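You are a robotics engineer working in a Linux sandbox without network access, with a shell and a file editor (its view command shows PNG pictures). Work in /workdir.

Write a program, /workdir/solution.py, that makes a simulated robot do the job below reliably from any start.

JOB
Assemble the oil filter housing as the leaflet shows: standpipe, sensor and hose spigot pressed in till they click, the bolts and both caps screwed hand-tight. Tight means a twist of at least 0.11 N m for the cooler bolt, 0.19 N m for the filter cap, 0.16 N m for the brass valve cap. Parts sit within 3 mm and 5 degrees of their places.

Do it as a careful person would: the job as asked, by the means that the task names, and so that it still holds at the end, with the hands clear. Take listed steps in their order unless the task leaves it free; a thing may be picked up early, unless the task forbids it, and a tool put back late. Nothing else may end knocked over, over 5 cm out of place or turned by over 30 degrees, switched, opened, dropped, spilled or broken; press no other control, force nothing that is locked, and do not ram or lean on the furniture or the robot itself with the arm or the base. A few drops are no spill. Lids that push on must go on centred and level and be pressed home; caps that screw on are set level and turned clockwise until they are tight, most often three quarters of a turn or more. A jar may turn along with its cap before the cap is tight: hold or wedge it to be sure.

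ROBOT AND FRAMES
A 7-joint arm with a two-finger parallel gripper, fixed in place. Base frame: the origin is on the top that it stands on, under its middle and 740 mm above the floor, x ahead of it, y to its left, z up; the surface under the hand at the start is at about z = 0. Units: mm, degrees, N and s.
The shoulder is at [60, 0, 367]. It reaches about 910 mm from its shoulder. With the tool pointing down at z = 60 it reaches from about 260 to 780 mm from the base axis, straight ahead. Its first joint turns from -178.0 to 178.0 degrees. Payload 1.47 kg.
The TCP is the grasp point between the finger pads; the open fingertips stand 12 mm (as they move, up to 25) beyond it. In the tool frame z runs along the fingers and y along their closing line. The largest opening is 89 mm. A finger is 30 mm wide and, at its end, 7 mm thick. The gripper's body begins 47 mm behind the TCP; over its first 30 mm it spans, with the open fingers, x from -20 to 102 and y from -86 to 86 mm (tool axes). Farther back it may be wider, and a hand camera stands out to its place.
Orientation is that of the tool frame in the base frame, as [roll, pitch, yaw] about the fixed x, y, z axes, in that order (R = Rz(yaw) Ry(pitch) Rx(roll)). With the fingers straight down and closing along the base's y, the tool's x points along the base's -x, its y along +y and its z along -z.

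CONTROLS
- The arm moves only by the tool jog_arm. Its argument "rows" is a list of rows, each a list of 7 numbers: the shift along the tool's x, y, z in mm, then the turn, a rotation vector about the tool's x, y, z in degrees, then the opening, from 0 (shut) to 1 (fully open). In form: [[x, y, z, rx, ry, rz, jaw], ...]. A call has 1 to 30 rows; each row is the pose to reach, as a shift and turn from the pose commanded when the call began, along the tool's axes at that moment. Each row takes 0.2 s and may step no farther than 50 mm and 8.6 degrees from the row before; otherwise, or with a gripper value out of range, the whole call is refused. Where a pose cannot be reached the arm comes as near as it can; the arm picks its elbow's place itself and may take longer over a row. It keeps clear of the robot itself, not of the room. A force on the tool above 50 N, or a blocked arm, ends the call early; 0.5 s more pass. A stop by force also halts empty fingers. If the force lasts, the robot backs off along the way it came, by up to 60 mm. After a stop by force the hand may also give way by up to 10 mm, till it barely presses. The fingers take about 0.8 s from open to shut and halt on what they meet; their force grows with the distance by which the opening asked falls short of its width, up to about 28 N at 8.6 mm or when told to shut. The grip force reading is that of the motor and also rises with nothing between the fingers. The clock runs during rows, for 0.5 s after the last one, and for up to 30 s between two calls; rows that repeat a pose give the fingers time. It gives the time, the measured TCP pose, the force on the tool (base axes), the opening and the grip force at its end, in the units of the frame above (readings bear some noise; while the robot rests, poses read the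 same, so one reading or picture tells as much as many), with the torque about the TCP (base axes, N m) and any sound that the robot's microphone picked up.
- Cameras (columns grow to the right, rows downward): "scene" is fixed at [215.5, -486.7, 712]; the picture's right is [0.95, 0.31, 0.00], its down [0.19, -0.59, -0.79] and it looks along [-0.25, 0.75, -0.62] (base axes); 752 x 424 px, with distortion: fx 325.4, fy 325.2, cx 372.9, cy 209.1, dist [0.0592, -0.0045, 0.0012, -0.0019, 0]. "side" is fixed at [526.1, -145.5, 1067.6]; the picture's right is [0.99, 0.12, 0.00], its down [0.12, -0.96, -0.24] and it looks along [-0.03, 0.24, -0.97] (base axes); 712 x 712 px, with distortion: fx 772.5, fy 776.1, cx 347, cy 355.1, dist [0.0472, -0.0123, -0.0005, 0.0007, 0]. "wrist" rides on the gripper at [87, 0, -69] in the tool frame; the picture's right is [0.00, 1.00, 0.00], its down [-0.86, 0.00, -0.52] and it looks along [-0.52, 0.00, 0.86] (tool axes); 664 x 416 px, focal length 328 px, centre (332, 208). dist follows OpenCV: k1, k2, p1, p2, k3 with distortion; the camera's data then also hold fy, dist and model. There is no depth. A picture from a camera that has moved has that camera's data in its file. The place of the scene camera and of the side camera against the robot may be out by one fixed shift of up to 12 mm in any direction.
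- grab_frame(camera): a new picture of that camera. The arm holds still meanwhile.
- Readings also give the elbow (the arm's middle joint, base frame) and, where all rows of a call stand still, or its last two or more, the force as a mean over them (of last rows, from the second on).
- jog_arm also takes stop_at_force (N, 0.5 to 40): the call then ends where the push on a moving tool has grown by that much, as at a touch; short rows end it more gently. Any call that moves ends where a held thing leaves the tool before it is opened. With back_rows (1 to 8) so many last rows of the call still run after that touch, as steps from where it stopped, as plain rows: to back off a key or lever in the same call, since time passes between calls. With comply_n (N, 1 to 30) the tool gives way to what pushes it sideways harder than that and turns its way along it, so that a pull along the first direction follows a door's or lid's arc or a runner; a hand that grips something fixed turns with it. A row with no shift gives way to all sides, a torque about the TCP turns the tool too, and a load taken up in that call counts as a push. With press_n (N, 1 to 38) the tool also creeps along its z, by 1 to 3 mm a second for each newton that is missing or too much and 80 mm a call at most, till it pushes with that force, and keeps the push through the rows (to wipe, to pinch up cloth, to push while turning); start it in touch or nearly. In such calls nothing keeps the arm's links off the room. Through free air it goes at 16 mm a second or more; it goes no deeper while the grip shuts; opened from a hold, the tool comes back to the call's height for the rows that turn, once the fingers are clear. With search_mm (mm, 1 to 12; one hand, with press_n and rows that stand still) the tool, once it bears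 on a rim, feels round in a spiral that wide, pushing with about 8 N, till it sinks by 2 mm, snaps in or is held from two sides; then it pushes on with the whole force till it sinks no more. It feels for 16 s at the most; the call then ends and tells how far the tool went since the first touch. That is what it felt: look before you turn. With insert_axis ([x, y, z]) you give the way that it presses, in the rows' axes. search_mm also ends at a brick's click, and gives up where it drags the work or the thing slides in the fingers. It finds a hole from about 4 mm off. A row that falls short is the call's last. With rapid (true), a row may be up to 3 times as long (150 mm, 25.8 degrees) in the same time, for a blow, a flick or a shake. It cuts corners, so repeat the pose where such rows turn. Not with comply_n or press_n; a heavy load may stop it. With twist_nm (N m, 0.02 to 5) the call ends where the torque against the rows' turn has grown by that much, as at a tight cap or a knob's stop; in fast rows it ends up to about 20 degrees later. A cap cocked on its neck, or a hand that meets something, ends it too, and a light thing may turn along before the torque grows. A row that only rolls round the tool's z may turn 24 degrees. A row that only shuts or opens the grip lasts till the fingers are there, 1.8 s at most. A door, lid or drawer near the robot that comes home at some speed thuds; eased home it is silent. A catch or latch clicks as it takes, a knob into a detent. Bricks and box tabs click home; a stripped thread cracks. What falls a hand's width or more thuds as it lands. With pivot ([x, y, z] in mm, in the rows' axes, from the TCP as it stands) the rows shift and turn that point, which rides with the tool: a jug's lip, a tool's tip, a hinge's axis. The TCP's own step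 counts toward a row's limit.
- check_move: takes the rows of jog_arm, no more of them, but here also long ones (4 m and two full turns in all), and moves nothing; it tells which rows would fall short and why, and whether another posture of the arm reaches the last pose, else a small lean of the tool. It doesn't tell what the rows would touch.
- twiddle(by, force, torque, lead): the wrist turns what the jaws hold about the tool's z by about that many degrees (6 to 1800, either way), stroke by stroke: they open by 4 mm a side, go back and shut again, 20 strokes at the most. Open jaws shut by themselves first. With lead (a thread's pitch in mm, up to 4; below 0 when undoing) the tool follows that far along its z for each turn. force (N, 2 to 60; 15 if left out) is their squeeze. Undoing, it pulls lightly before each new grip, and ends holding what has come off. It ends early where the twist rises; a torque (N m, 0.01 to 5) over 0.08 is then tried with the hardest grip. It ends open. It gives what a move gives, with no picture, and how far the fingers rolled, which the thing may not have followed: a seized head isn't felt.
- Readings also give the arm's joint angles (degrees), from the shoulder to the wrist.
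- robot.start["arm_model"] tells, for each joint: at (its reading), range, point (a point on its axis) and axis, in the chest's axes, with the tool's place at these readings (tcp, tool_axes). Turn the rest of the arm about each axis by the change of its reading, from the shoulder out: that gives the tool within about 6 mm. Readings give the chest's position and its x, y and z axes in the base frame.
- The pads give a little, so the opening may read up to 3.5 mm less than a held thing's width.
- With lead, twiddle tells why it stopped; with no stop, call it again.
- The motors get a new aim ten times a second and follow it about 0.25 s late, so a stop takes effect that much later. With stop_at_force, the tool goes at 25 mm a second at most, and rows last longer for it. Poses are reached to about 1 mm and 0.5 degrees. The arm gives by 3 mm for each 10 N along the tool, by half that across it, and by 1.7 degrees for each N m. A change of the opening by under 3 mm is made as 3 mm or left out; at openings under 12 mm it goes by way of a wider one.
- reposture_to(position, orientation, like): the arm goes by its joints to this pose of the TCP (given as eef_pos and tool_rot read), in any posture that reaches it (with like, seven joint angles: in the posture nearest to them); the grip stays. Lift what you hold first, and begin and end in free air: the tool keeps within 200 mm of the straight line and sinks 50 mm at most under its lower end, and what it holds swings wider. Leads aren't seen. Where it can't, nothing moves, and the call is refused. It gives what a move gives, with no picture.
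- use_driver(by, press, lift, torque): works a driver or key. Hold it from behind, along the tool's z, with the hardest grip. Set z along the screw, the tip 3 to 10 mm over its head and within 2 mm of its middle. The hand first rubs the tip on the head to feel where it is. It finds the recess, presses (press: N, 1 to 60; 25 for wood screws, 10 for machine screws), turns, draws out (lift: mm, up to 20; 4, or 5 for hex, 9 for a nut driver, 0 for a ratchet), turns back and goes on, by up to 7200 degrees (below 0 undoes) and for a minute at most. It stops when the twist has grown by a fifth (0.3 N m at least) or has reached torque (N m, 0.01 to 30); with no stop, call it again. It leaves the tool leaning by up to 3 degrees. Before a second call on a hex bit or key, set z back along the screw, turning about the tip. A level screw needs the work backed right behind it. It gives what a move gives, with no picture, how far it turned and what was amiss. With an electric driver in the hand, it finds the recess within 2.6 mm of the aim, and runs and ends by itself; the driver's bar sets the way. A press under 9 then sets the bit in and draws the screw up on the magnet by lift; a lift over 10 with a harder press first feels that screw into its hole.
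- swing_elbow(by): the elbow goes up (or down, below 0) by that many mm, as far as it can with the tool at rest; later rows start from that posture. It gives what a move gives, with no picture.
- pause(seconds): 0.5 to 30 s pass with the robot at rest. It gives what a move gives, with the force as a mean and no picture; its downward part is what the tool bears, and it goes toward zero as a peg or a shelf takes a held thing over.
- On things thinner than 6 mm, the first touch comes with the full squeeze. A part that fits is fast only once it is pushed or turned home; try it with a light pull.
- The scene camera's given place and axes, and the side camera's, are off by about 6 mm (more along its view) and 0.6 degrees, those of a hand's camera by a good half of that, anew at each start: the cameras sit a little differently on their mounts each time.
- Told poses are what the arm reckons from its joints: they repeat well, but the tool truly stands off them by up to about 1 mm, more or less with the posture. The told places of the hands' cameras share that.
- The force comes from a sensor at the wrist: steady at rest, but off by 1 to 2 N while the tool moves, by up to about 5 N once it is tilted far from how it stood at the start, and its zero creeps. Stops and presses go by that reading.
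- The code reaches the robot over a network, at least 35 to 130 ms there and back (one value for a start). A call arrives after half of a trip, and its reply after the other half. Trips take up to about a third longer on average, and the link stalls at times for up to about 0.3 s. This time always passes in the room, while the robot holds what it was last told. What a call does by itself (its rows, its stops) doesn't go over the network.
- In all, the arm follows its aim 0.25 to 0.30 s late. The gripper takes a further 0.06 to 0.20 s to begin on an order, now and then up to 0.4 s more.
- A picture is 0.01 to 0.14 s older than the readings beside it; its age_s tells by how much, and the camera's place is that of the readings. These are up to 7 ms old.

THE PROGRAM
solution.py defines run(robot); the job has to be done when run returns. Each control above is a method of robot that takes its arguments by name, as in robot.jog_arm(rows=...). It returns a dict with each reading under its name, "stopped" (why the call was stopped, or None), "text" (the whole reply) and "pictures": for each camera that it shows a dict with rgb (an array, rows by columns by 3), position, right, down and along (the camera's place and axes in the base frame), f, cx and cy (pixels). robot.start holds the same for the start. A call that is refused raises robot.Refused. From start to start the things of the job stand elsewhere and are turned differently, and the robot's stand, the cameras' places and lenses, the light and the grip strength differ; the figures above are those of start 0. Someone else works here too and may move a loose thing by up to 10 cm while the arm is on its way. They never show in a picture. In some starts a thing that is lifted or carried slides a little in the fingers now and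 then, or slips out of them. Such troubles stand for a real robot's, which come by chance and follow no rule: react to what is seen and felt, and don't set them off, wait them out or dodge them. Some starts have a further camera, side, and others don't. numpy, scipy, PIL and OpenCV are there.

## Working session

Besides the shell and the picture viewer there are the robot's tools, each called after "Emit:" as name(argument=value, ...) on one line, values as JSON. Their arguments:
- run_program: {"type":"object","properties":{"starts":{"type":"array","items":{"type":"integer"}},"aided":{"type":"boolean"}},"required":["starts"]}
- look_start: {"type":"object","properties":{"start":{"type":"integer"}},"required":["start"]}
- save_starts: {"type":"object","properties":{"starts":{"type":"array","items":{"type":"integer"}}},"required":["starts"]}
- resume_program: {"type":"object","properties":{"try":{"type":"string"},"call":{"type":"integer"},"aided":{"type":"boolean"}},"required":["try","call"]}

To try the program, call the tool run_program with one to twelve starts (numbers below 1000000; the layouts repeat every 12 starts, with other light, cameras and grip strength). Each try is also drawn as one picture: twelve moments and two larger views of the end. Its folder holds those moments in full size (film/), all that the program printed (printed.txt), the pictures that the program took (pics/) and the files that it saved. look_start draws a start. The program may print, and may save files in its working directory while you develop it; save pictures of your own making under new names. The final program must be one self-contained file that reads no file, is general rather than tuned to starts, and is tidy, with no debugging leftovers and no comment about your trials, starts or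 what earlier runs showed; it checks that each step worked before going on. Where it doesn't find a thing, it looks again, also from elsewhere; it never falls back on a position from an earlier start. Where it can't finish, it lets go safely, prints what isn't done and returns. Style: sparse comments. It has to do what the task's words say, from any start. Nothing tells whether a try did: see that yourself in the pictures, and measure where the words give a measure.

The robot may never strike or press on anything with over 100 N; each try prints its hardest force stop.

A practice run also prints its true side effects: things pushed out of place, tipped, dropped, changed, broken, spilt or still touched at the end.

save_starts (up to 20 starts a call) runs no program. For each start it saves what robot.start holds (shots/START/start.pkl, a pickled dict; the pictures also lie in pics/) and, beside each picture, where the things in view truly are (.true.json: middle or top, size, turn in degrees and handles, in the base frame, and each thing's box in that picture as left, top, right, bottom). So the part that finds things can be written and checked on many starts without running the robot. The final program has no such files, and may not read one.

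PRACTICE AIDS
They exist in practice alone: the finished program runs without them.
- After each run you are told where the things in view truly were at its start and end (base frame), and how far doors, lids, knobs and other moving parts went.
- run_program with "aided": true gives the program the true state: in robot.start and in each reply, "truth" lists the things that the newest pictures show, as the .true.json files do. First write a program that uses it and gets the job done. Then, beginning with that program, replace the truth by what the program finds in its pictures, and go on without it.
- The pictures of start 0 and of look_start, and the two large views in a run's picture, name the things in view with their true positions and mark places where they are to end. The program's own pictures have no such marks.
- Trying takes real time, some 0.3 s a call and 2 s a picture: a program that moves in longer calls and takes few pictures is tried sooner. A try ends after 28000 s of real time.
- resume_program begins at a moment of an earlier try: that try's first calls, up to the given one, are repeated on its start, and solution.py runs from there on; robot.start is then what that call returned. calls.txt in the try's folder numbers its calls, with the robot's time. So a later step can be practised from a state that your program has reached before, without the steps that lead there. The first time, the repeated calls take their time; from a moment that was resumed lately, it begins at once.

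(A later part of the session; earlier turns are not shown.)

View /workdir/v/side0.png

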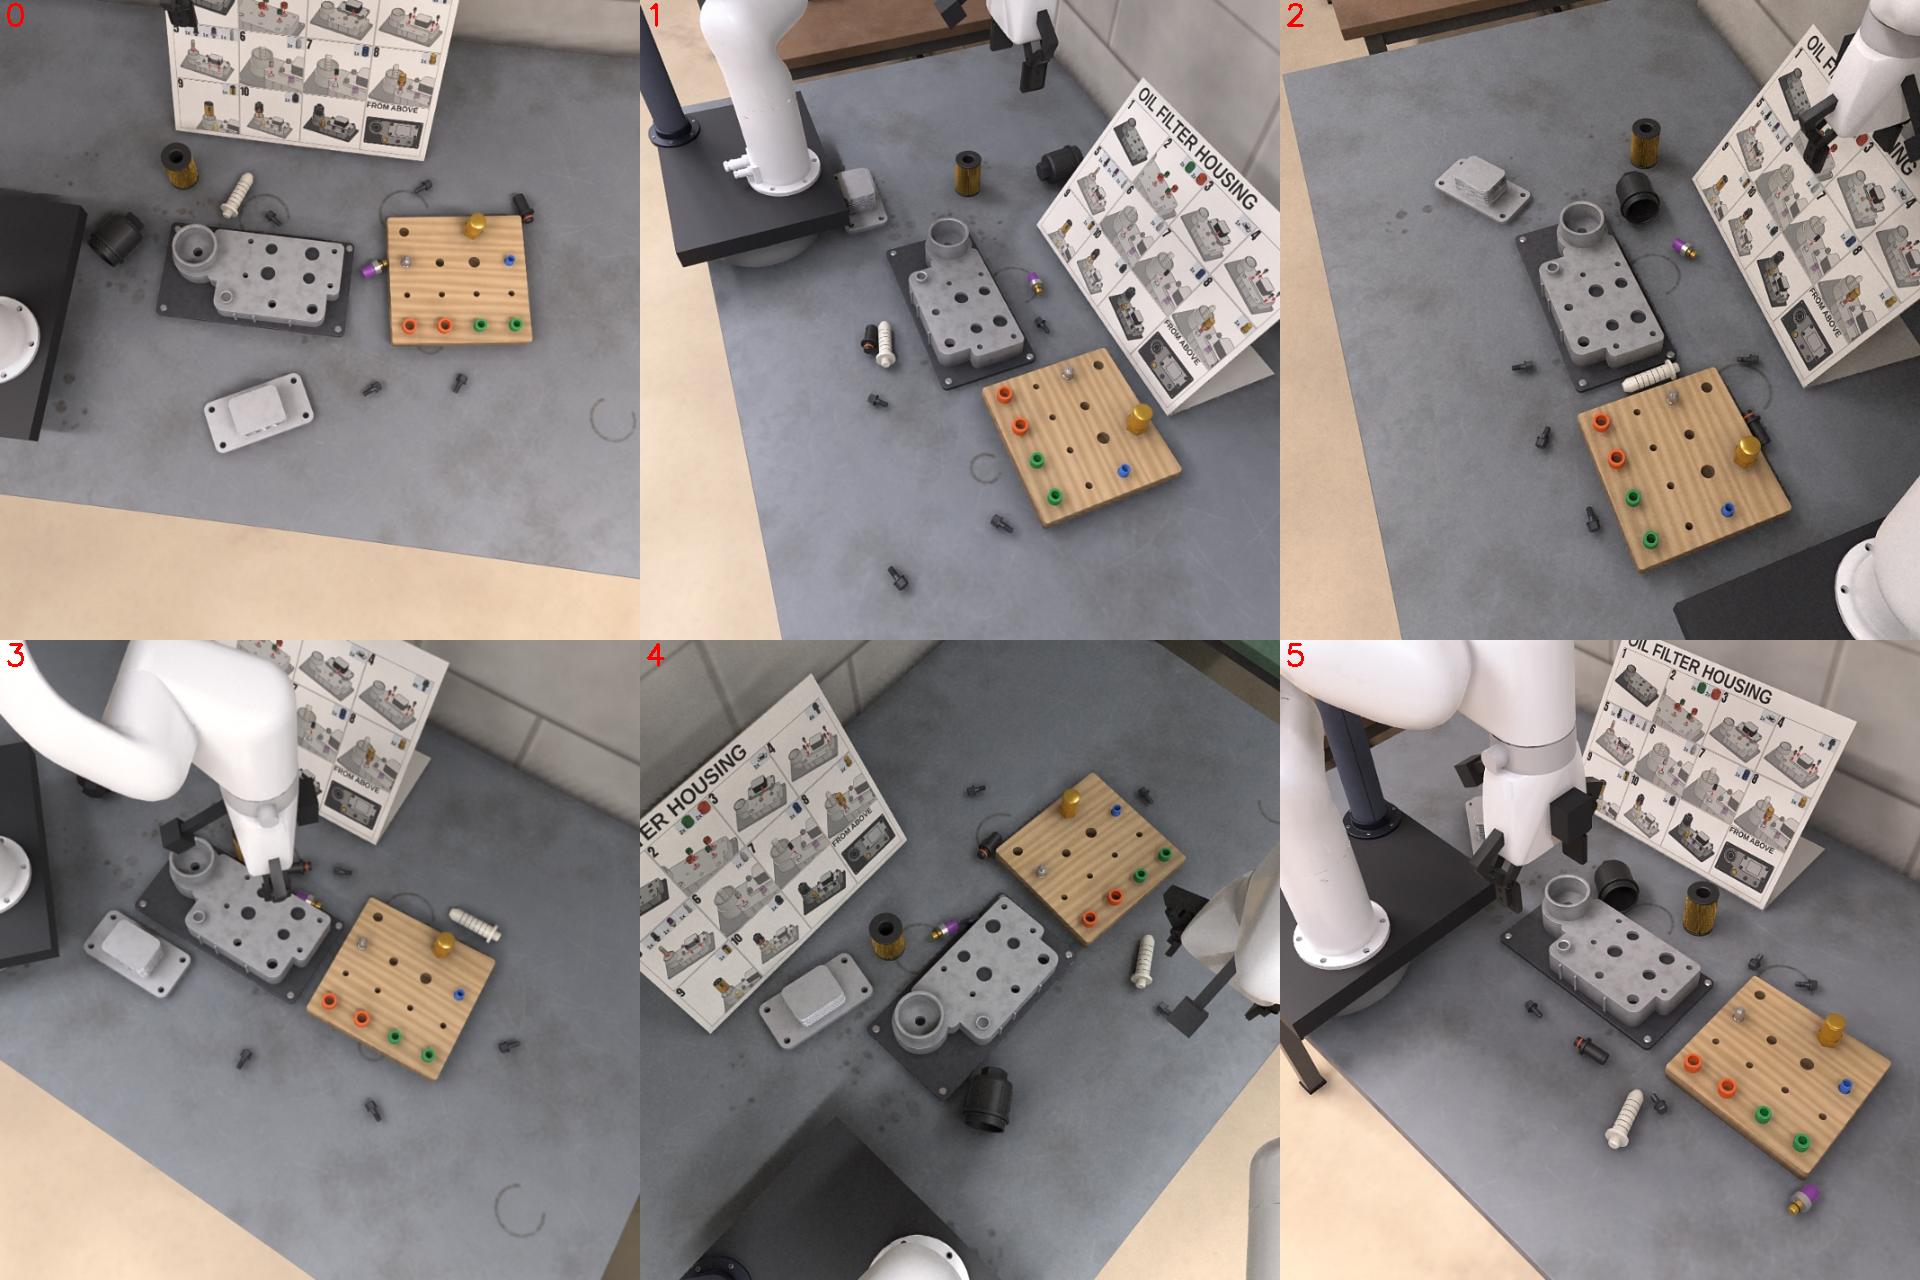

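View /workdir/v/side1.png

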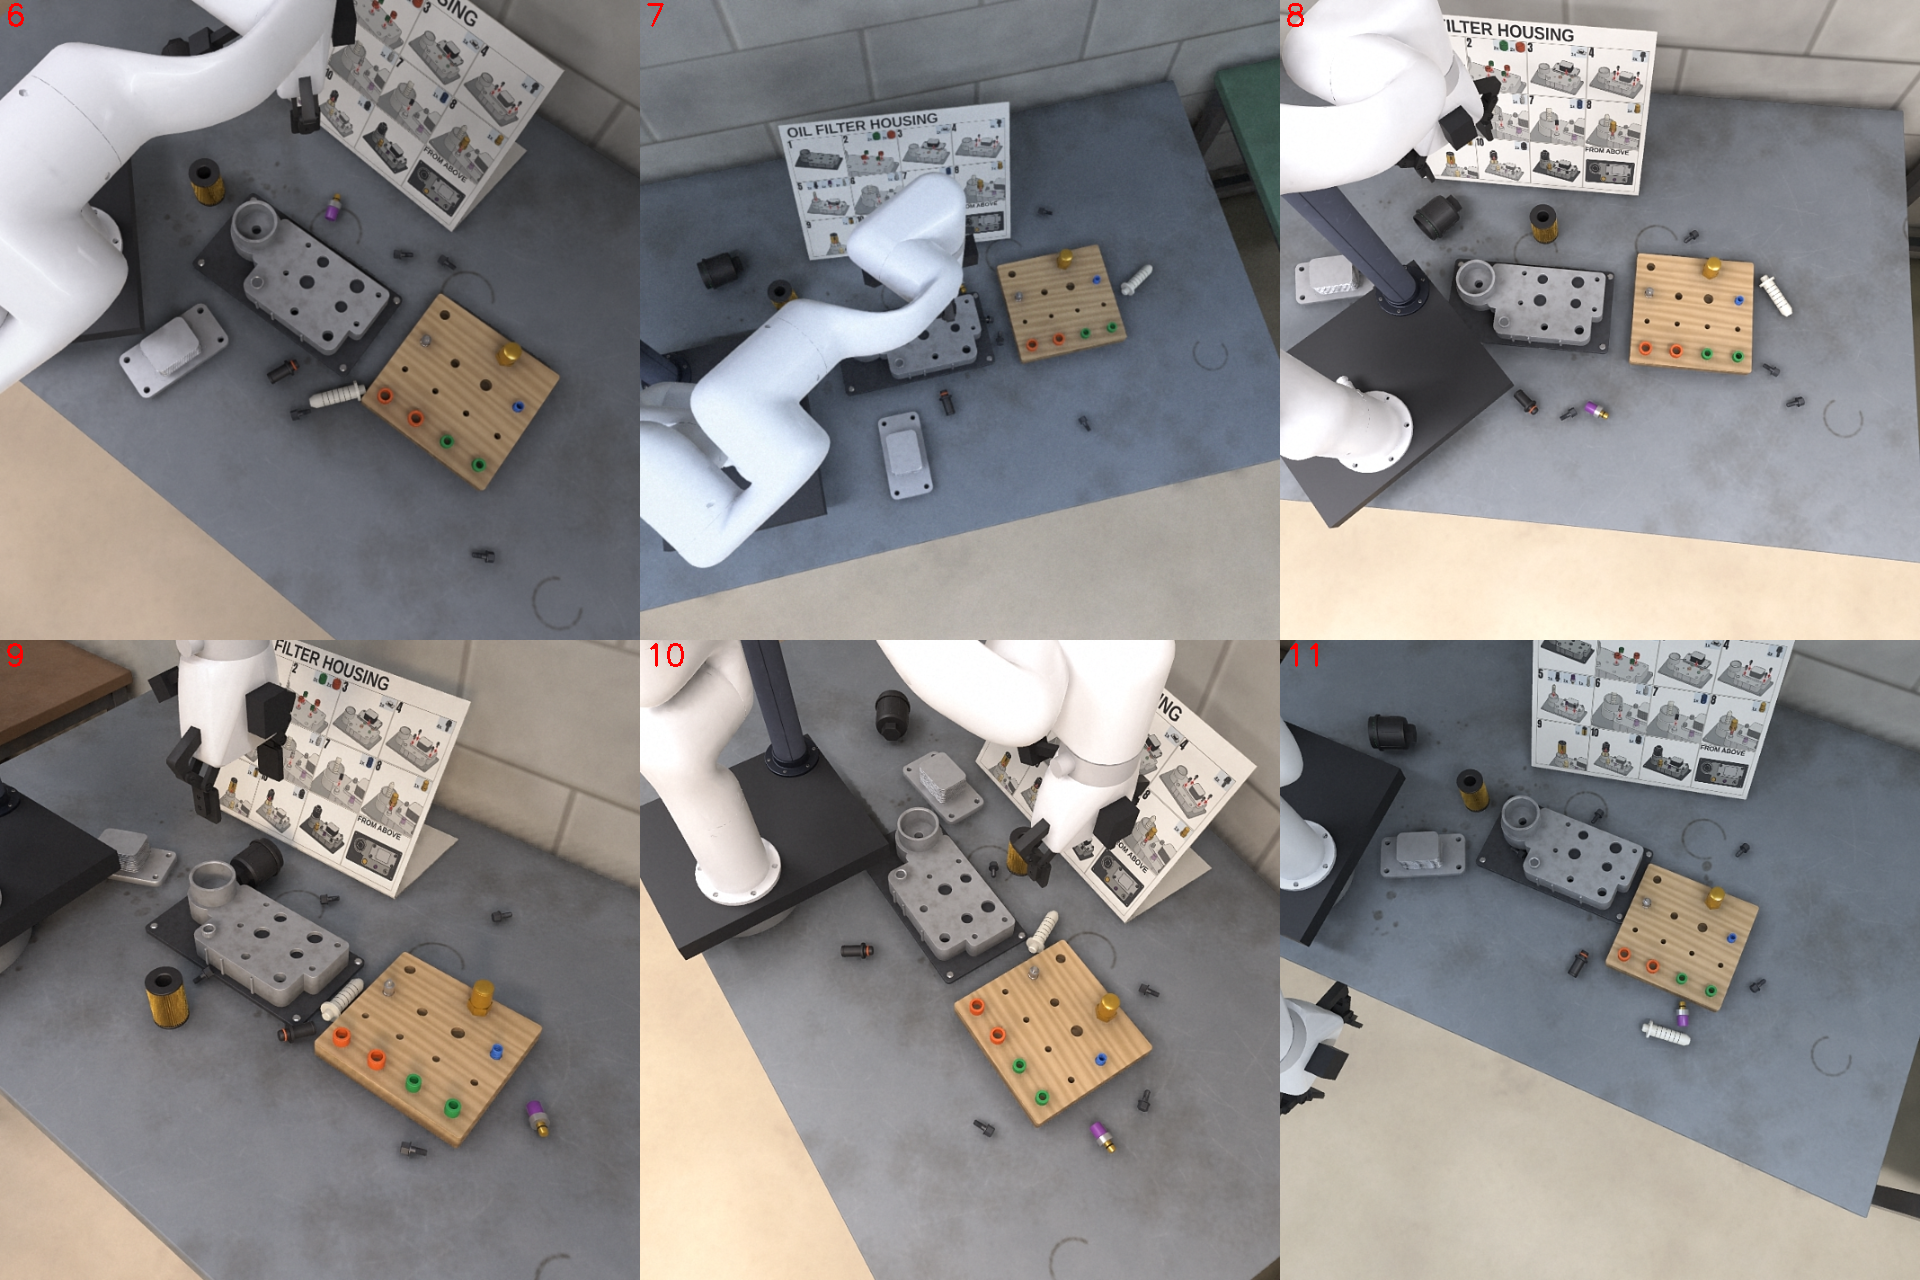

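View /workdir/v/scene0.png

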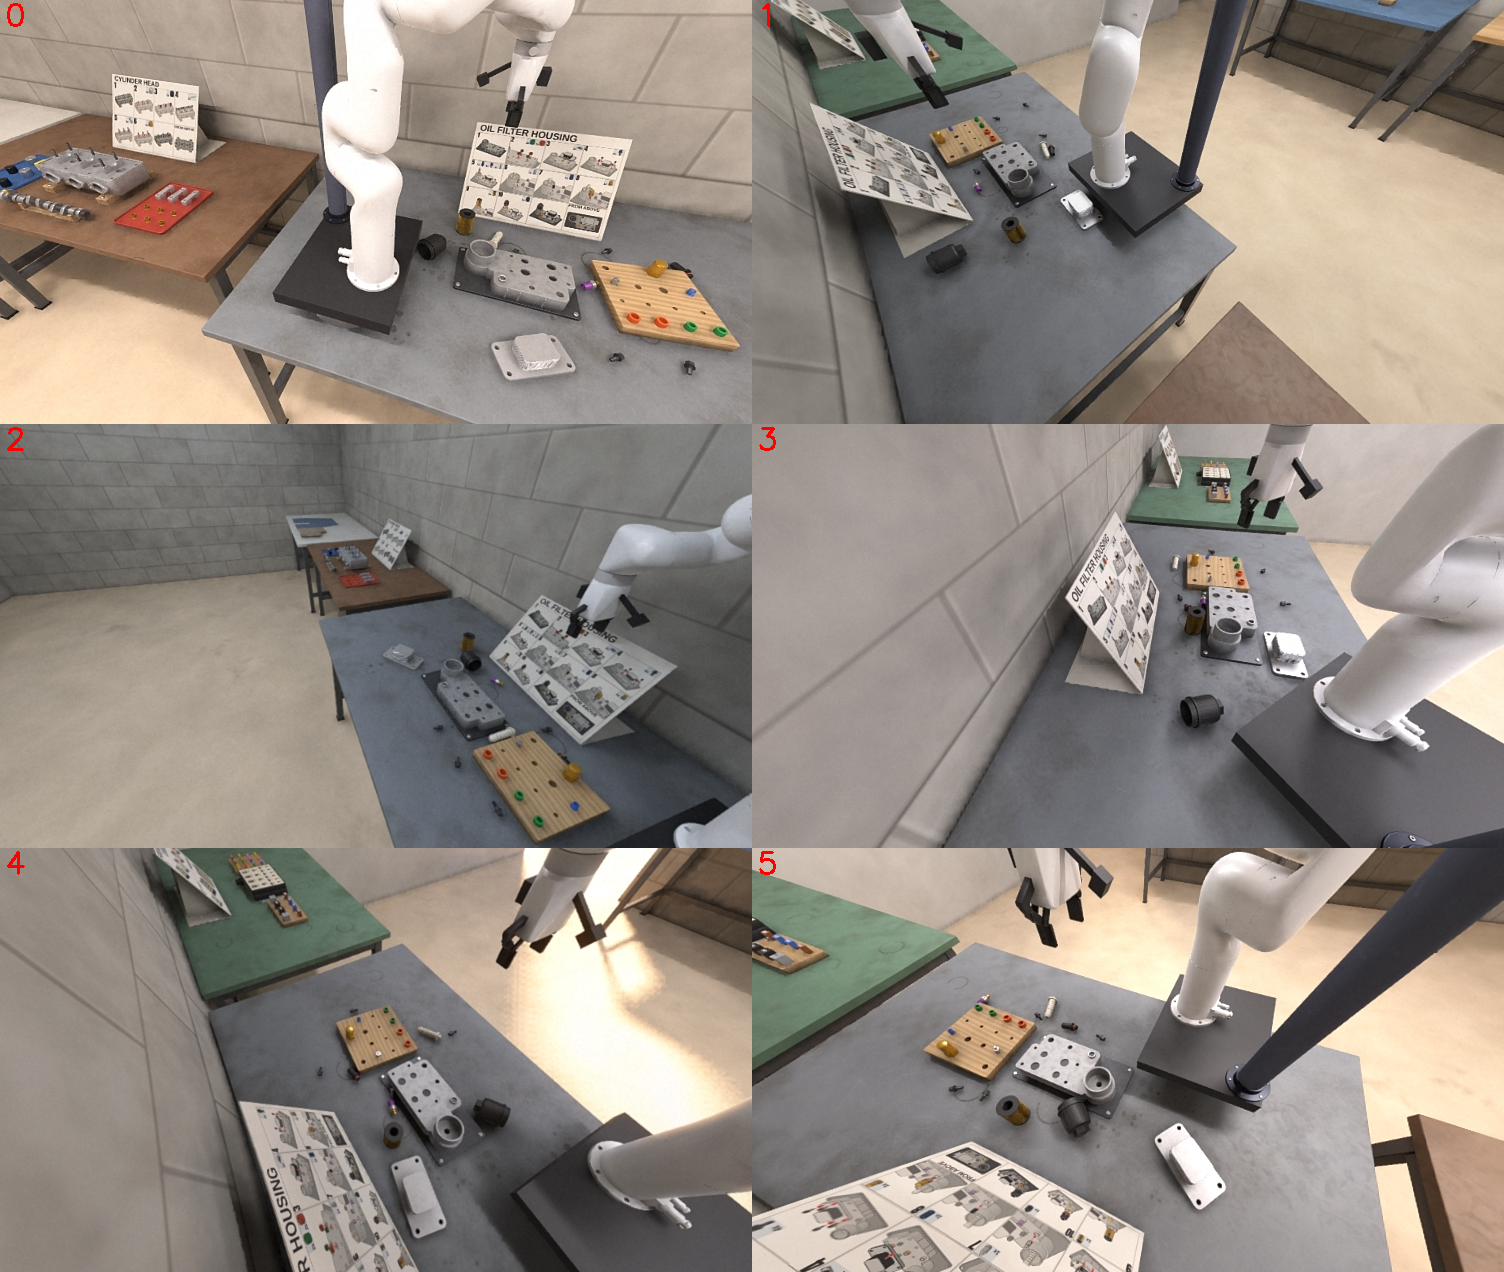

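View /workdir/v/scene1.png

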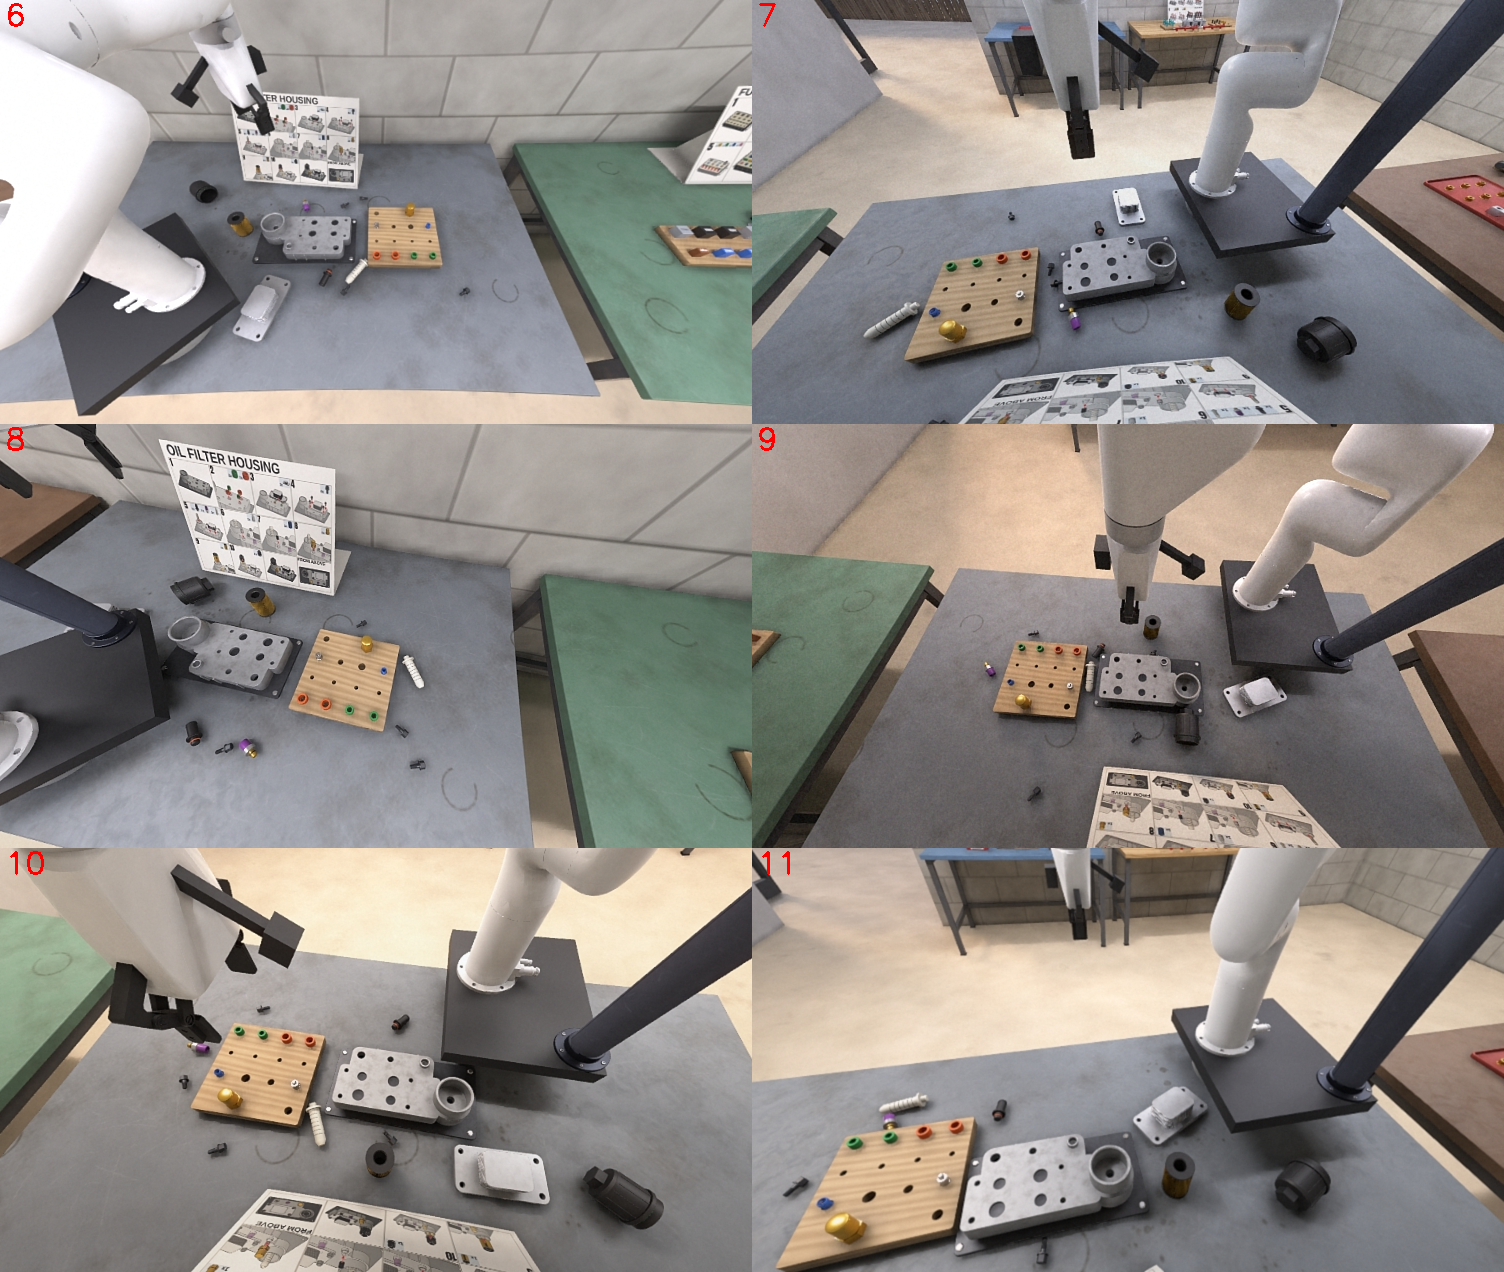

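```bash
cd /workdir; cat > util.py <<'E'
import numpy as np, cv2, json, pickle
from scipy.spatial.transform import Rotation as Rot
def load(s): return pickle.load(open(f'/workdir/shots/{s}/start.pkl','rb'))
def loadpic(path):
    p=json.load(open(path.replace('.png','.json'))); p['rgb']=cv2.imread(path)[:,:,::-1].copy(); return p
def K(p): return np.array([[p['f'],0,p['cx']],[0,p.get('fy',p['f']),p['cy']],[0,0,1.]])
def Rc(p): return np.array([p['right'],p['down'],p['along']],float).T
def ray(p,uv):
    uv=np.asarray(uv,float).reshape(-1,1,2)
    n=cv2.undistortPoints(uv,K(p),np.array(p.get('dist',[0]*5),float)).reshape(-1,2)
    d=np.c_[n,np.ones(len(n))]@Rc(p).T
    return d/np.linalg.norm(d,axis=1,keepdims=True)
def onz(p,uv,z=0):
    d=ray(p,uv); o=np.array(p['position'],float)
    return o+d*((z-o[2])/d[:,2])[:,None]
def proj(p,X):
    X=(np.asarray(X,float).reshape(-1,3)-np.array(p['position']))@Rc(p)
    return cv2.projectPoints(X,np.zeros(3),np.zeros(3),K(p),np.array(p.get('dist',[0]*5),float))[0].reshape(-1,2)
def tri(obs):
    A=np.zeros((3,3));b=np.zeros(3)
    for p,uv in obs:
        d=ray(p,uv)[0];M=np.eye(3)-np.outer(d,d);A+=M;b+=M@np.array(p['position'])
    X=np.linalg.solve(A,b)
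    return X
E
python3 -c "
from util import *
np.set_printoptions(precision=1,suppress=True)
P=load(0)['pictures']
print(onz(P['side'],[(196,145),(472,179)]))
print(onz(P['scene'],[(461,222),(602,241)]))
print(tri([(P['scene'],(478,122)),(P['wrist'],(661,17))]))
print('housing',onz(P['side'],[(176,349),(383,373),(393,262),(190,250)],8))
print('plate',tri([(P['scene'],(392,322)),(P['side'],(28,488))]),tri([(P['scene'],(421,219)),(P['side'],(88,229))]))
print(onz(P['scene'],[(392,322),(421,219),(273,296),(325,205)],100))
"

```

```text
[[225.7 412.9   0. ]
 [646.4 408.9   0. ]]
[[233.6 397.9  -0. ]
 [650.6 443.6  -0. ]]
[225.2 521.6 299.8]
housing [[252.9  93.7   8. ]
 [547.2  95.4   8. ]
 [543.1 260.8   8. ]
 [247.2 242.4   8. ]]
plate [ 137.2 -121.7  130.6] [131.2 216.5 122.1]
[[ 129.6 -100.2  100. ]
 [ 119.1  250.5  100. ]
 [-142.9 -120.1  100. ]
 [-175.8  223.6  100. ]]
```

```bash
cd /workdir; cat > head.py <<'E'
import numpy as np, cv2, time, os, sys, pickle
from scipy.spatial.transform import Rotation as Rot
np.set_printoptions(precision=2,suppress=True,linewidth=200)
def unit(v):
    v=np.asarray(v,float); return v/np.linalg.norm(v)
def frame(z,x):
    z=unit(z); x=np.asarray(x,float); x=unit(x-z*(x@z)); return np.array([x,np.cross(z,x),z]).T
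def rv(v): return Rot.from_rotvec(np.asarray(v,float),degrees=True).as_matrix()
CAMP=np.array([87,0,-69.]); CAMR=np.array([[0,1,0],[-.856,0,-.517],[-.517,0,.856]]).T
class A:
    def __init__(s,robot):
        s.r=robot; s.upd(robot.start); s.jaw=1.
    def upd(s,r):
        s.last=r; s.p=np.array(r['eef_pos'],float); s.R=Rot.from_euler('xyz',r['tool_rot'],degrees=True).as_matrix(); return r
    def move(s,p=None,R=None,jaw=None,step=40,ang=8,**kw):
        p=s.p if p is None else np.asarray(p,float); R=s.R if R is None else R
        if jaw is not None: s.jaw=jaw
        for k in range(5):
            d=s.R.T@(p-s.p); w=Rot.from_matrix(s.R.T@R).as_rotvec(degrees=True)
            n=max(1,int(np.ceil(max(np.linalg.norm(d)/step,np.linalg.norm(w)/ang))))
            rows=[[*map(float,d*i/n),*map(float,w*i/n),float(s.jaw)] for i in range(1,min(n,30)+1)]
            r=s.upd(s.r.jog_arm(rows=rows,**kw))
            if n<=30 or r['stopped']: break
        return r
    def look(s,target,dist,along,down):
        C=frame(along,np.cross(down,along)); R=C@CAMR.T
        p=np.asarray(target,float)-dist*C[:,2]-R@CAMP
        r=s.move(p,R); print('look err',s.p-p,r['stopped'],r['joint angles'])
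        return s.r.grab_frame(camera='wrist')
E
cat head.py - > solution.py <<'E'
def run(robot):
    print(os.getcwd(),os.listdir('.'),sys.version,os.path.exists('/workdir/util.py'),os.cpu_count())
    print([m for m in dir(robot) if not m.startswith('_')])
    a=A(robot)
    r=a.move([400,250,400]); print(r['text']); print({k:(list(v) if k=='pictures' else v) for k,v in r.items() if k!='text'})
    n=unit([0,-300,110]); up=unit([0,110,300])
    for h in (235,150,65):
        for x in (300,390,480,570):
            t=np.array([x,411,0])+h*up
            al=unit([0,np.cos(np.radians(22)),-np.sin(np.radians(22))])
            if h<100: al=unit([0,np.cos(np.radians(35)),-np.sin(np.radians(35))])
            t0=time.time(); r=a.look(t+up*15,185,al,[0,0,1]); print(time.time()-t0)
    print(r['text'])
    a.move([400,200,300],frame([0,0,-1],[-1,0,0]))
    r=a.look([400,170,40],270,[0,0,-1],[0,1,0])
    r=robot.grab_frame(camera='side');r=robot.grab_frame(camera='scene')
    print(r['text'])
E
```

```text
(no output)
```

Emit:
run_program(starts=[0], aided=true)

```text
start 0: the program ran to its end; ended at 26 s after 30 calls; force stops 0; side effects: none; picture: runs/002_start0/film.png
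truly, at the start (base frame, mm): large orange seal middle [649.0, 110.0, 33.0], turned 8.0 degrees; small green seal middle [756.0, 125.0, 33.0], turned 8.0 degrees; small green seal middle [809.0, 133.0, 33.0], turned 8.0 degrees; large orange seal middle [703.0, 118.0, 33.0], turned 8.0 degrees; new oil cooler middle [436.0, -46.0, 24.0], turned -153.0 degrees; oil filter middle [257.0, 327.0, 36.0], turned -23.0 degrees; valve piston middle [635.0, 213.0, 35.0], turned 8.0 degrees; valve spring middle [795.0, 236.0, 31.0], turned 8.0 degrees; cooler bolt middle [603.0, 10.0, 9.0], turned 128.0 degrees; cooler bolt middle [736.0, 36.0, 9.0], turned 68.0 degrees; cooler bolt middle [417.0, 267.0, 9.0], turned -37.0 degrees; cooler bolt middle [652.0, 353.0, 9.0], turned -141.0 degrees; white standpipe middle [353.0, 300.0, 13.0], turned 8.0 degrees; filter cap middle [179.0, 198.0, 31.0], turned 58.0 degrees; brass valve cap middle [734.0, 280.0, 48.0], turned 8.0 degrees; oil pressure sensor middle [588.0, 204.0, 11.0], turned 115.0 degrees
truly, at the end (base frame, mm): large orange seal middle [649.0, 110.0, 33.0], turned 8.0 degrees; small green seal middle [756.0, 125.0, 33.0], turned 8.0 degrees; small green seal middle [809.0, 133.0, 33.0], turned 8.0 degrees; large orange seal middle [703.0, 118.0, 33.0], turned 8.0 degrees; new oil cooler middle [436.0, -46.0, 24.0], turned -153.0 degrees; oil filter middle [257.0, 327.0, 36.0], turned -23.0 degrees; valve piston middle [635.0, 213.0, 35.0], turned 8.0 degrees; valve spring middle [795.0, 236.0, 31.0], turned 8.0 degrees; cooler bolt middle [603.0, 10.0, 9.0], turned 128.0 degrees; cooler bolt middle [736.0, 36.0, 9.0], turned 68.0 degrees; cooler bolt middle [417.0, 267.0, 9.0], turned -37.0 degrees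; cooler bolt middle [652.0, 353.0, 9.0], turned -141.0 degrees; white standpipe middle [353.0, 300.0, 13.0], turned 8.0 degrees; filter cap middle [179.0, 198.0, 31.0], turned 58.0 degrees; brass valve cap middle [734.0, 280.0, 48.0], turned 8.0 degrees; oil pressure sensor middle [588.0, 204.0, 11.0], turned 115.0 degrees
0.0]}, {'name': 'cooler bolt', 'centre': [603.0, 10.0, 9.0], 'size': [17.0, 17.0, 30.0], 'yaw': 128.0, 'tilt': 90, 'foot_top_z': [-2.0, 19.0]}, {'name': 'cooler bolt', 'centre': [736.0, 36.0, 9.0], 'size': [17.0, 17.0, 30.0], 'yaw': 68.0, 'tilt': 90, 'foot_top_z': [0.0, 17.0]}, {'name': 'cooler bolt', 'centre': [417.0, 267.0, 9.0], 'size': [17.0, 17.0, 30.0], 'yaw': -37.0, 'tilt': 90, 'foot_top_z': [0.0, 17.0]}, {'name': 'cooler bolt', 'centre': [652.0, 353.0, 9.0], 'size': [17.0, 17.0, 30.0], 'yaw': -141.0, 'tilt': 90, 'foot_top_z': [0.0, 17.0]}, {'name': 'white standpipe', 'centre': [353.0, 300.0, 13.0], 'size': [30.0, 30.0, 84.0], 'yaw': 8.0, 'tilt': 95, 'foot_top_z': [-8.0, 33.0]}, {'name': 'filter cap', 'centre': [179.0, 198.0, 31.0], 'size': [65.0, 65.0, 80.0], 'yaw': 58.0, 'tilt': 94, 'foot_top_z': [-4.0, 66.0]}, {'name': 'brass valve cap', 'centre': [734.0, 280.0, 48.0], 'size': [27.0, 31.0, 44.0], 'yaw': 8.0, 'tilt': 0, 'foot_top_z': [26.0, 70.0]}, {'name': 'oil pressure sensor', 'centre': [588.0, 204.0, 11.0], 'size': [22.0, 22.0, 42.0], 'yaw': 115.0, 'tilt': 96, 'foot_top_z': [-6.0, 29.0]}], 'pictures': []}
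look err [-0.2   0.66 -0.02] None [139.3, -48.2, -83.5, 139.0, -59.3, 26.5, -175.3]
2.2514798641204834
look err [-3.   -2.44 -0.02] None [151.1, -100.9, -71.5, 124.7, -91.4, 74.9, -175.3]
1.4686150550842285
look err [-84.    -2.14  -0.82] None [149.2, -93.7, -75.1, 123.7, -87.4, 68.1, -175.1]
0.934037446975708
look err [-173.3    -1.74   -2.12] None [150.5, -98.3, -73.1, 123.5, -90.3, 72.2, -175.1]
1.1497204303741455
look err [ 0.4  -0.37  0.88] None [139.4, -95.0, -87.6, 142.9, -99.3, 59.3, -166.1]
1.138350248336792
look err [-16.4   -1.37   0.28] None [139.9, -81.4, -91.8, 133.3, -87.9, 46.0, -175.2]
1.0289890766143799
look err [-105.8    -0.77    0.48] None [139.9, -85.7, -90.4, 133.1, -90.1, 49.9, -175.2]
0.8368279933929443
look err [-194.8    -0.27    0.38] None [140.0, -85.7, -90.4, 132.9, -90.0, 49.9, -175.3]
0.8125691413879395
look err [ 0.2  -0.88 -0.33] None [146.3, -79.7, -95.5, 138.7, -94.5, 56.1, -163.0]
1.146193027496338
look err [-1.9   0.52 -0.23] None [146.3, -85.3, -94.8, 127.1, -91.2, 59.5, -175.3]
1.0418028831481934
look err [-92.1    0.42  -0.13] None [146.3, -85.2, -94.8, 127.1, -91.2, 59.4, -175.1]
0.7855043411254883
look err [-180.2     1.12   -0.33] None [146.5, -85.2, -94.9, 126.7, -91.1, 59.4, -175.4]
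0.9026262760162354
taken
look err [-0.7  -0.1  -0.56] None [157.1, -90.2, -76.9, 115.6, -81.5, 132.8, -175.3]
taken
```

```bash
cd /workdir; ls runs runs/002_start0 runs/002_start0/pics runs/002_start0/film; head -c 1800 runs/002_start0/printed.txt; echo; head -c 700 runs/002_start0/calls.txt
```

```text
runs:
002_start0

runs/002_start0:
calls.txt
film
film.png
pics
printed.txt
solution.py

runs/002_start0/film:
00_0s.png
01_5s.png
02_5s.png
03_11s.png
04_11s.png
05_17s.png
06_17s.png
07_23s.png
08_23s.png
09_26s.png
10_26s.png
11_26s.png

runs/002_start0/pics:
000_scene.json
000_scene.png
000_side.json
000_side.png
000_wrist.json
000_wrist.png
004_wrist.json
004_wrist.png
006_wrist.json
006_wrist.png
008_wrist.json
008_wrist.png
010_wrist.json
010_wrist.png
013_wrist.json
013_wrist.png
015_wrist.json
015_wrist.png
017_wrist.json
017_wrist.png
019_wrist.json
019_wrist.png
022_wrist.json
022_wrist.png
024_wrist.json
024_wrist.png
026_wrist.json
026_wrist.png
028_wrist.json
028_wrist.png
032_wrist.json
032_wrist.png
033_side.json
033_side.png
034_scene.json
034_scene.png
/workdir/runs/002_start0 ['.link', 'solution.py', 'printed.txt', 'pics'] 3.13.15 (main, Aug  5 2026, 12:25:43) [GCC 15.3.0] True 2
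['Refused', 'start']
t: 2.4
eef_pos: [399.4, 251.3, 399.8]
tool_rot: [180.0, 0.0, 179.9]
contact_force: [-0.3, 0.1, 0.0]
moment: [-0.02, -0.04, 0.0]
finger_gap: 88.8
finger_force: 0.1
joint angles: [42.0, -11.0, -5.0, 116.7, -1.0, 74.3, -142.6]
elbow: [59.2, -7.1, 665.1]
joints allow a turn about the tool's z of: [320.0, -30.0]
chest position: [-0.1, 0.1, 367.0]
chest axes: [[1.0, 0.0, 0.0], [0.0, 1.0, 0.0], [0.0, 0.0, 1.0]]
{'stopped': None, 't': 2.4, 'eef_pos': [399.4, 251.3, 399.8], 'tool_rot': [180.0, 0.0, 179.9], 'contact_force': [-0.3, 0.1, 0.0], 'moment': [-0.02, -0.04, 0.0], 'finger_gap': 88.8, 'finger_force': 0.1, 'joint angles': [42.0, -11.0, -5.0, 116.7, -1.0, 74.3, -142.6], 'elbow': [59.2, -7.1, 665.1], "joints allow a turn about the tool's z of": [320.0, -30.0], 'chest position': [-0.1, 0.1, 367.0], 'chest axes': [[1.0, 0.0, 0.0], [0.0, 1.0, 0.0], [0.0, 0.0, 1.0]], 'truth': [{'name': 'large orange seal', 'centre': [649.0, 110.0, 33.0], 'size': [21.0, 21.0, 14.0], 'yaw': 8.0, 'tilt': 0, 'foot_top_z': [26.0, 40.0]}, {'name': 'small green seal', 'centre': [756.0, 125.0, 33.0], 'size': [17.0, 17.0, 14.0], 'yaw': 8.0, 'tilt': 0, 'foot_top_z': [26.0, 40.0]}, {'name': 'small green seal', 'centre': [809.0, 133.0, 33.0], 'size': [17.0, 17.0, 14.0], 'yaw': 8.0, 'tilt': 0, 'foot_top_z': [26.0, 40.0]}, {'name': 'large orange seal', 'centre': [703.0, 118.0, 33.0], 'size': [21.0, 21.0, 14.0], 'yaw': 8.0, 'tilt': 0, 'foot_top_z': [26.0, 40.0]}, {'name': 'new oil cooler', 'centre': [436.0, -46.0, 24.0], 'size': [156.0, 80.0, 47.0], 'yaw': -153.0, 'tilt': 0, 'foot_top_z': [0.0, 47.0]}, {'name': 'oil filter', 'centre': [257.0, 327.0, 36.0], 'size
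1 2.4 s jog_arm
2 5.5 s jog_arm
3 5.5 s grab_frame
4 7.7 s jog_arm
5 7.8 s grab_frame
6 8.7 s jog_arm
7 8.8 s grab_frame
8 10.4 s jog_arm
9 10.5 s grab_frame
10 12.1 s jog_arm
11 12.1 s grab_frame
12 13.5 s jog_arm
13 13.5 s grab_frame
14 14.4 s jog_arm
15 14.4 s grab_frame
16 15.3 s jog_arm
17 15.3 s grab_frame
18 16.6 s jog_arm
19 16.6 s grab_frame
20 18.0 s jog_arm
21 18.1 s grab_frame
22 18.9 s jog_arm
23 19.0 s grab_frame
24 19.9 s jog_arm
25 19.9 s grab_frame
26 23.0 s jog_arm
27 26.0 s jog_arm
28 26.1 s grab_frame
29 26.2 s grab_frame
30 26.2 s grab_frame
```

View /workdir/runs/002_start0/film.png

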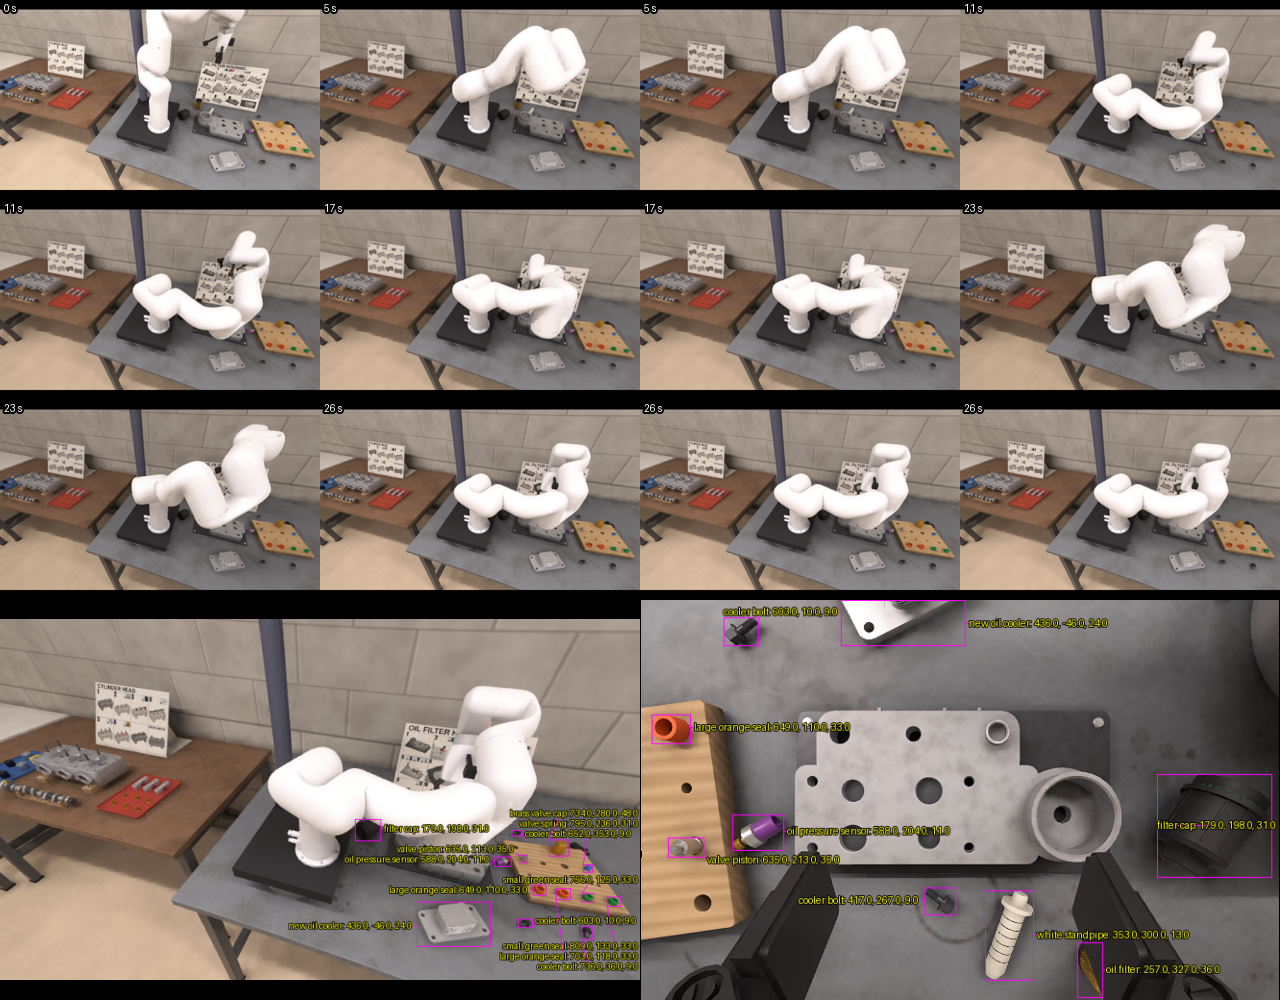

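```bash
cd /workdir; cat >> head.py <<'E'
class Kin:
    def __init__(s,start):
        m=start['arm_model']; s.q0=np.array(m['at']); s.lim=np.array(m['range'])
        c=np.array(start['chest position'])
        s.pt=np.array(m['point'])+c; s.ax=np.array([unit(a) for a in m['axis']]); s.tcp=np.array(m['tcp'])+c; s.T=np.array(m['tool_axes']).T
    def fk(s,q):
        q=np.atleast_2d(q); n=len(q); R=np.tile(np.eye(3),(n,1,1)); t=np.zeros((n,3)); P=[];W=[]
        for i in range(7):
            P.append(R@s.pt[i]+t); W.append(R@s.ax[i])
            Ri=Rot.from_rotvec(np.radians(q[:,i]-s.q0[i])[:,None]*s.ax[i]).as_matrix()
            R=R@Ri; t=P[-1]-R@s.pt[i]
        return R@s.tcp+t,R@s.T,np.stack(P,1),np.stack(W,1)
    def ik(s,p,R,q,it=40,free=(0,1,3,4,5,6)):
        q=np.atleast_2d(q).astype(float).copy(); free=list(free)
        for _ in range(it):
            x,T,P,W=s.fk(q)
            e=np.c_[(p-x)/300,Rot.from_matrix(R@T.transpose(0,2,1)).as_rotvec()]
            J=np.concatenate([np.cross(W,x[:,None]-P)/300,W],2).transpose(0,2,1)[:,:,free]
            d=(J.transpose(0,2,1)@np.linalg.solve(J@J.transpose(0,2,1)+1e-3*np.eye(6),e[:,:,None]))[:,:,0]
            d*=np.minimum(1,.5/np.maximum(1e-9,np.abs(d).max(1)))[:,None]
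            q[:,free]+=np.degrees(d); q[:,6]=(q[:,6]+180)%360-180;q[:,4]=(q[:,4]+180)%360-180
        return q,np.linalg.norm(e,axis=1)*300
    def best(s,p,R):
        az=np.degrees(np.arctan2(p[1],p[0]-60))
        seeds=np.array([[az,0,j3,90,j5,j6,0] for j3 in (0,) for j5,j6 in ((0,80),(0,10),(70,60),(-70,60),(0,-30))],float)
        q,e=s.ik(p,R,seeds)
        m=np.minimum(q-s.lim[:,0],s.lim[:,1]-q).min(1)
        c=e*10+np.maximum(0,15-m)*5+np.abs(q[:,4])*.3
        i=c.argmin(); return q[i],e[i],m[i]
def go(a,kin,p,R):
    q,e,m=kin.best(np.asarray(p,float),R)
    r=a.upd(a.r.reposture_to(position=[float(x) for x in p],orientation=[float(x) for x in Rot.from_matrix(R).as_euler('xyz',degrees=True)],like=[float(x) for x in q]))
    print('go',q,round(e,2),round(m),'->',r['joint angles'],a.p-p,r['stopped'],r['t'])
    return r
def campose(target,dist,along,down):
    C=frame(along,np.cross(down,along)); R=C@CAMR.T
    return np.asarray(target,float)-dist*C[:,2]-R@CAMP,R
E
cat head.py - > solution.py <<'E'
def run(robot):
    a=A(robot); kin=Kin(robot.start)
    r=a.move([400,200,400])
    n=unit([0,-300,110]); up=unit([0,110,300])
    first=True
    for h in (240,150,65):
        for x in (300,390,480,570)[::1 if h!=150 else -1]:
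            t=np.array([x,411,0])+h*up
            al=unit([0,np.cos(np.radians(22)),-np.sin(np.radians(22))])
            if h<100: al=unit([0,np.cos(np.radians(35)),-np.sin(np.radians(35))])
            if first:
                p,R=campose(t+up*15,185,al,[0,0,1]); r=go(a,kin,p+[0,-80,80],R); print(r['text']); first=False
            r=a.look(t+up*15,185,al,[0,0,1])
    a.move(a.p+[-100,-100,150])
    go(a,kin,[500,0,300],frame([0,0,-1],[1,0,0]))
    r=robot.grab_frame(camera='side');r=robot.grab_frame(camera='scene')
E
```

```text
(no output)
```

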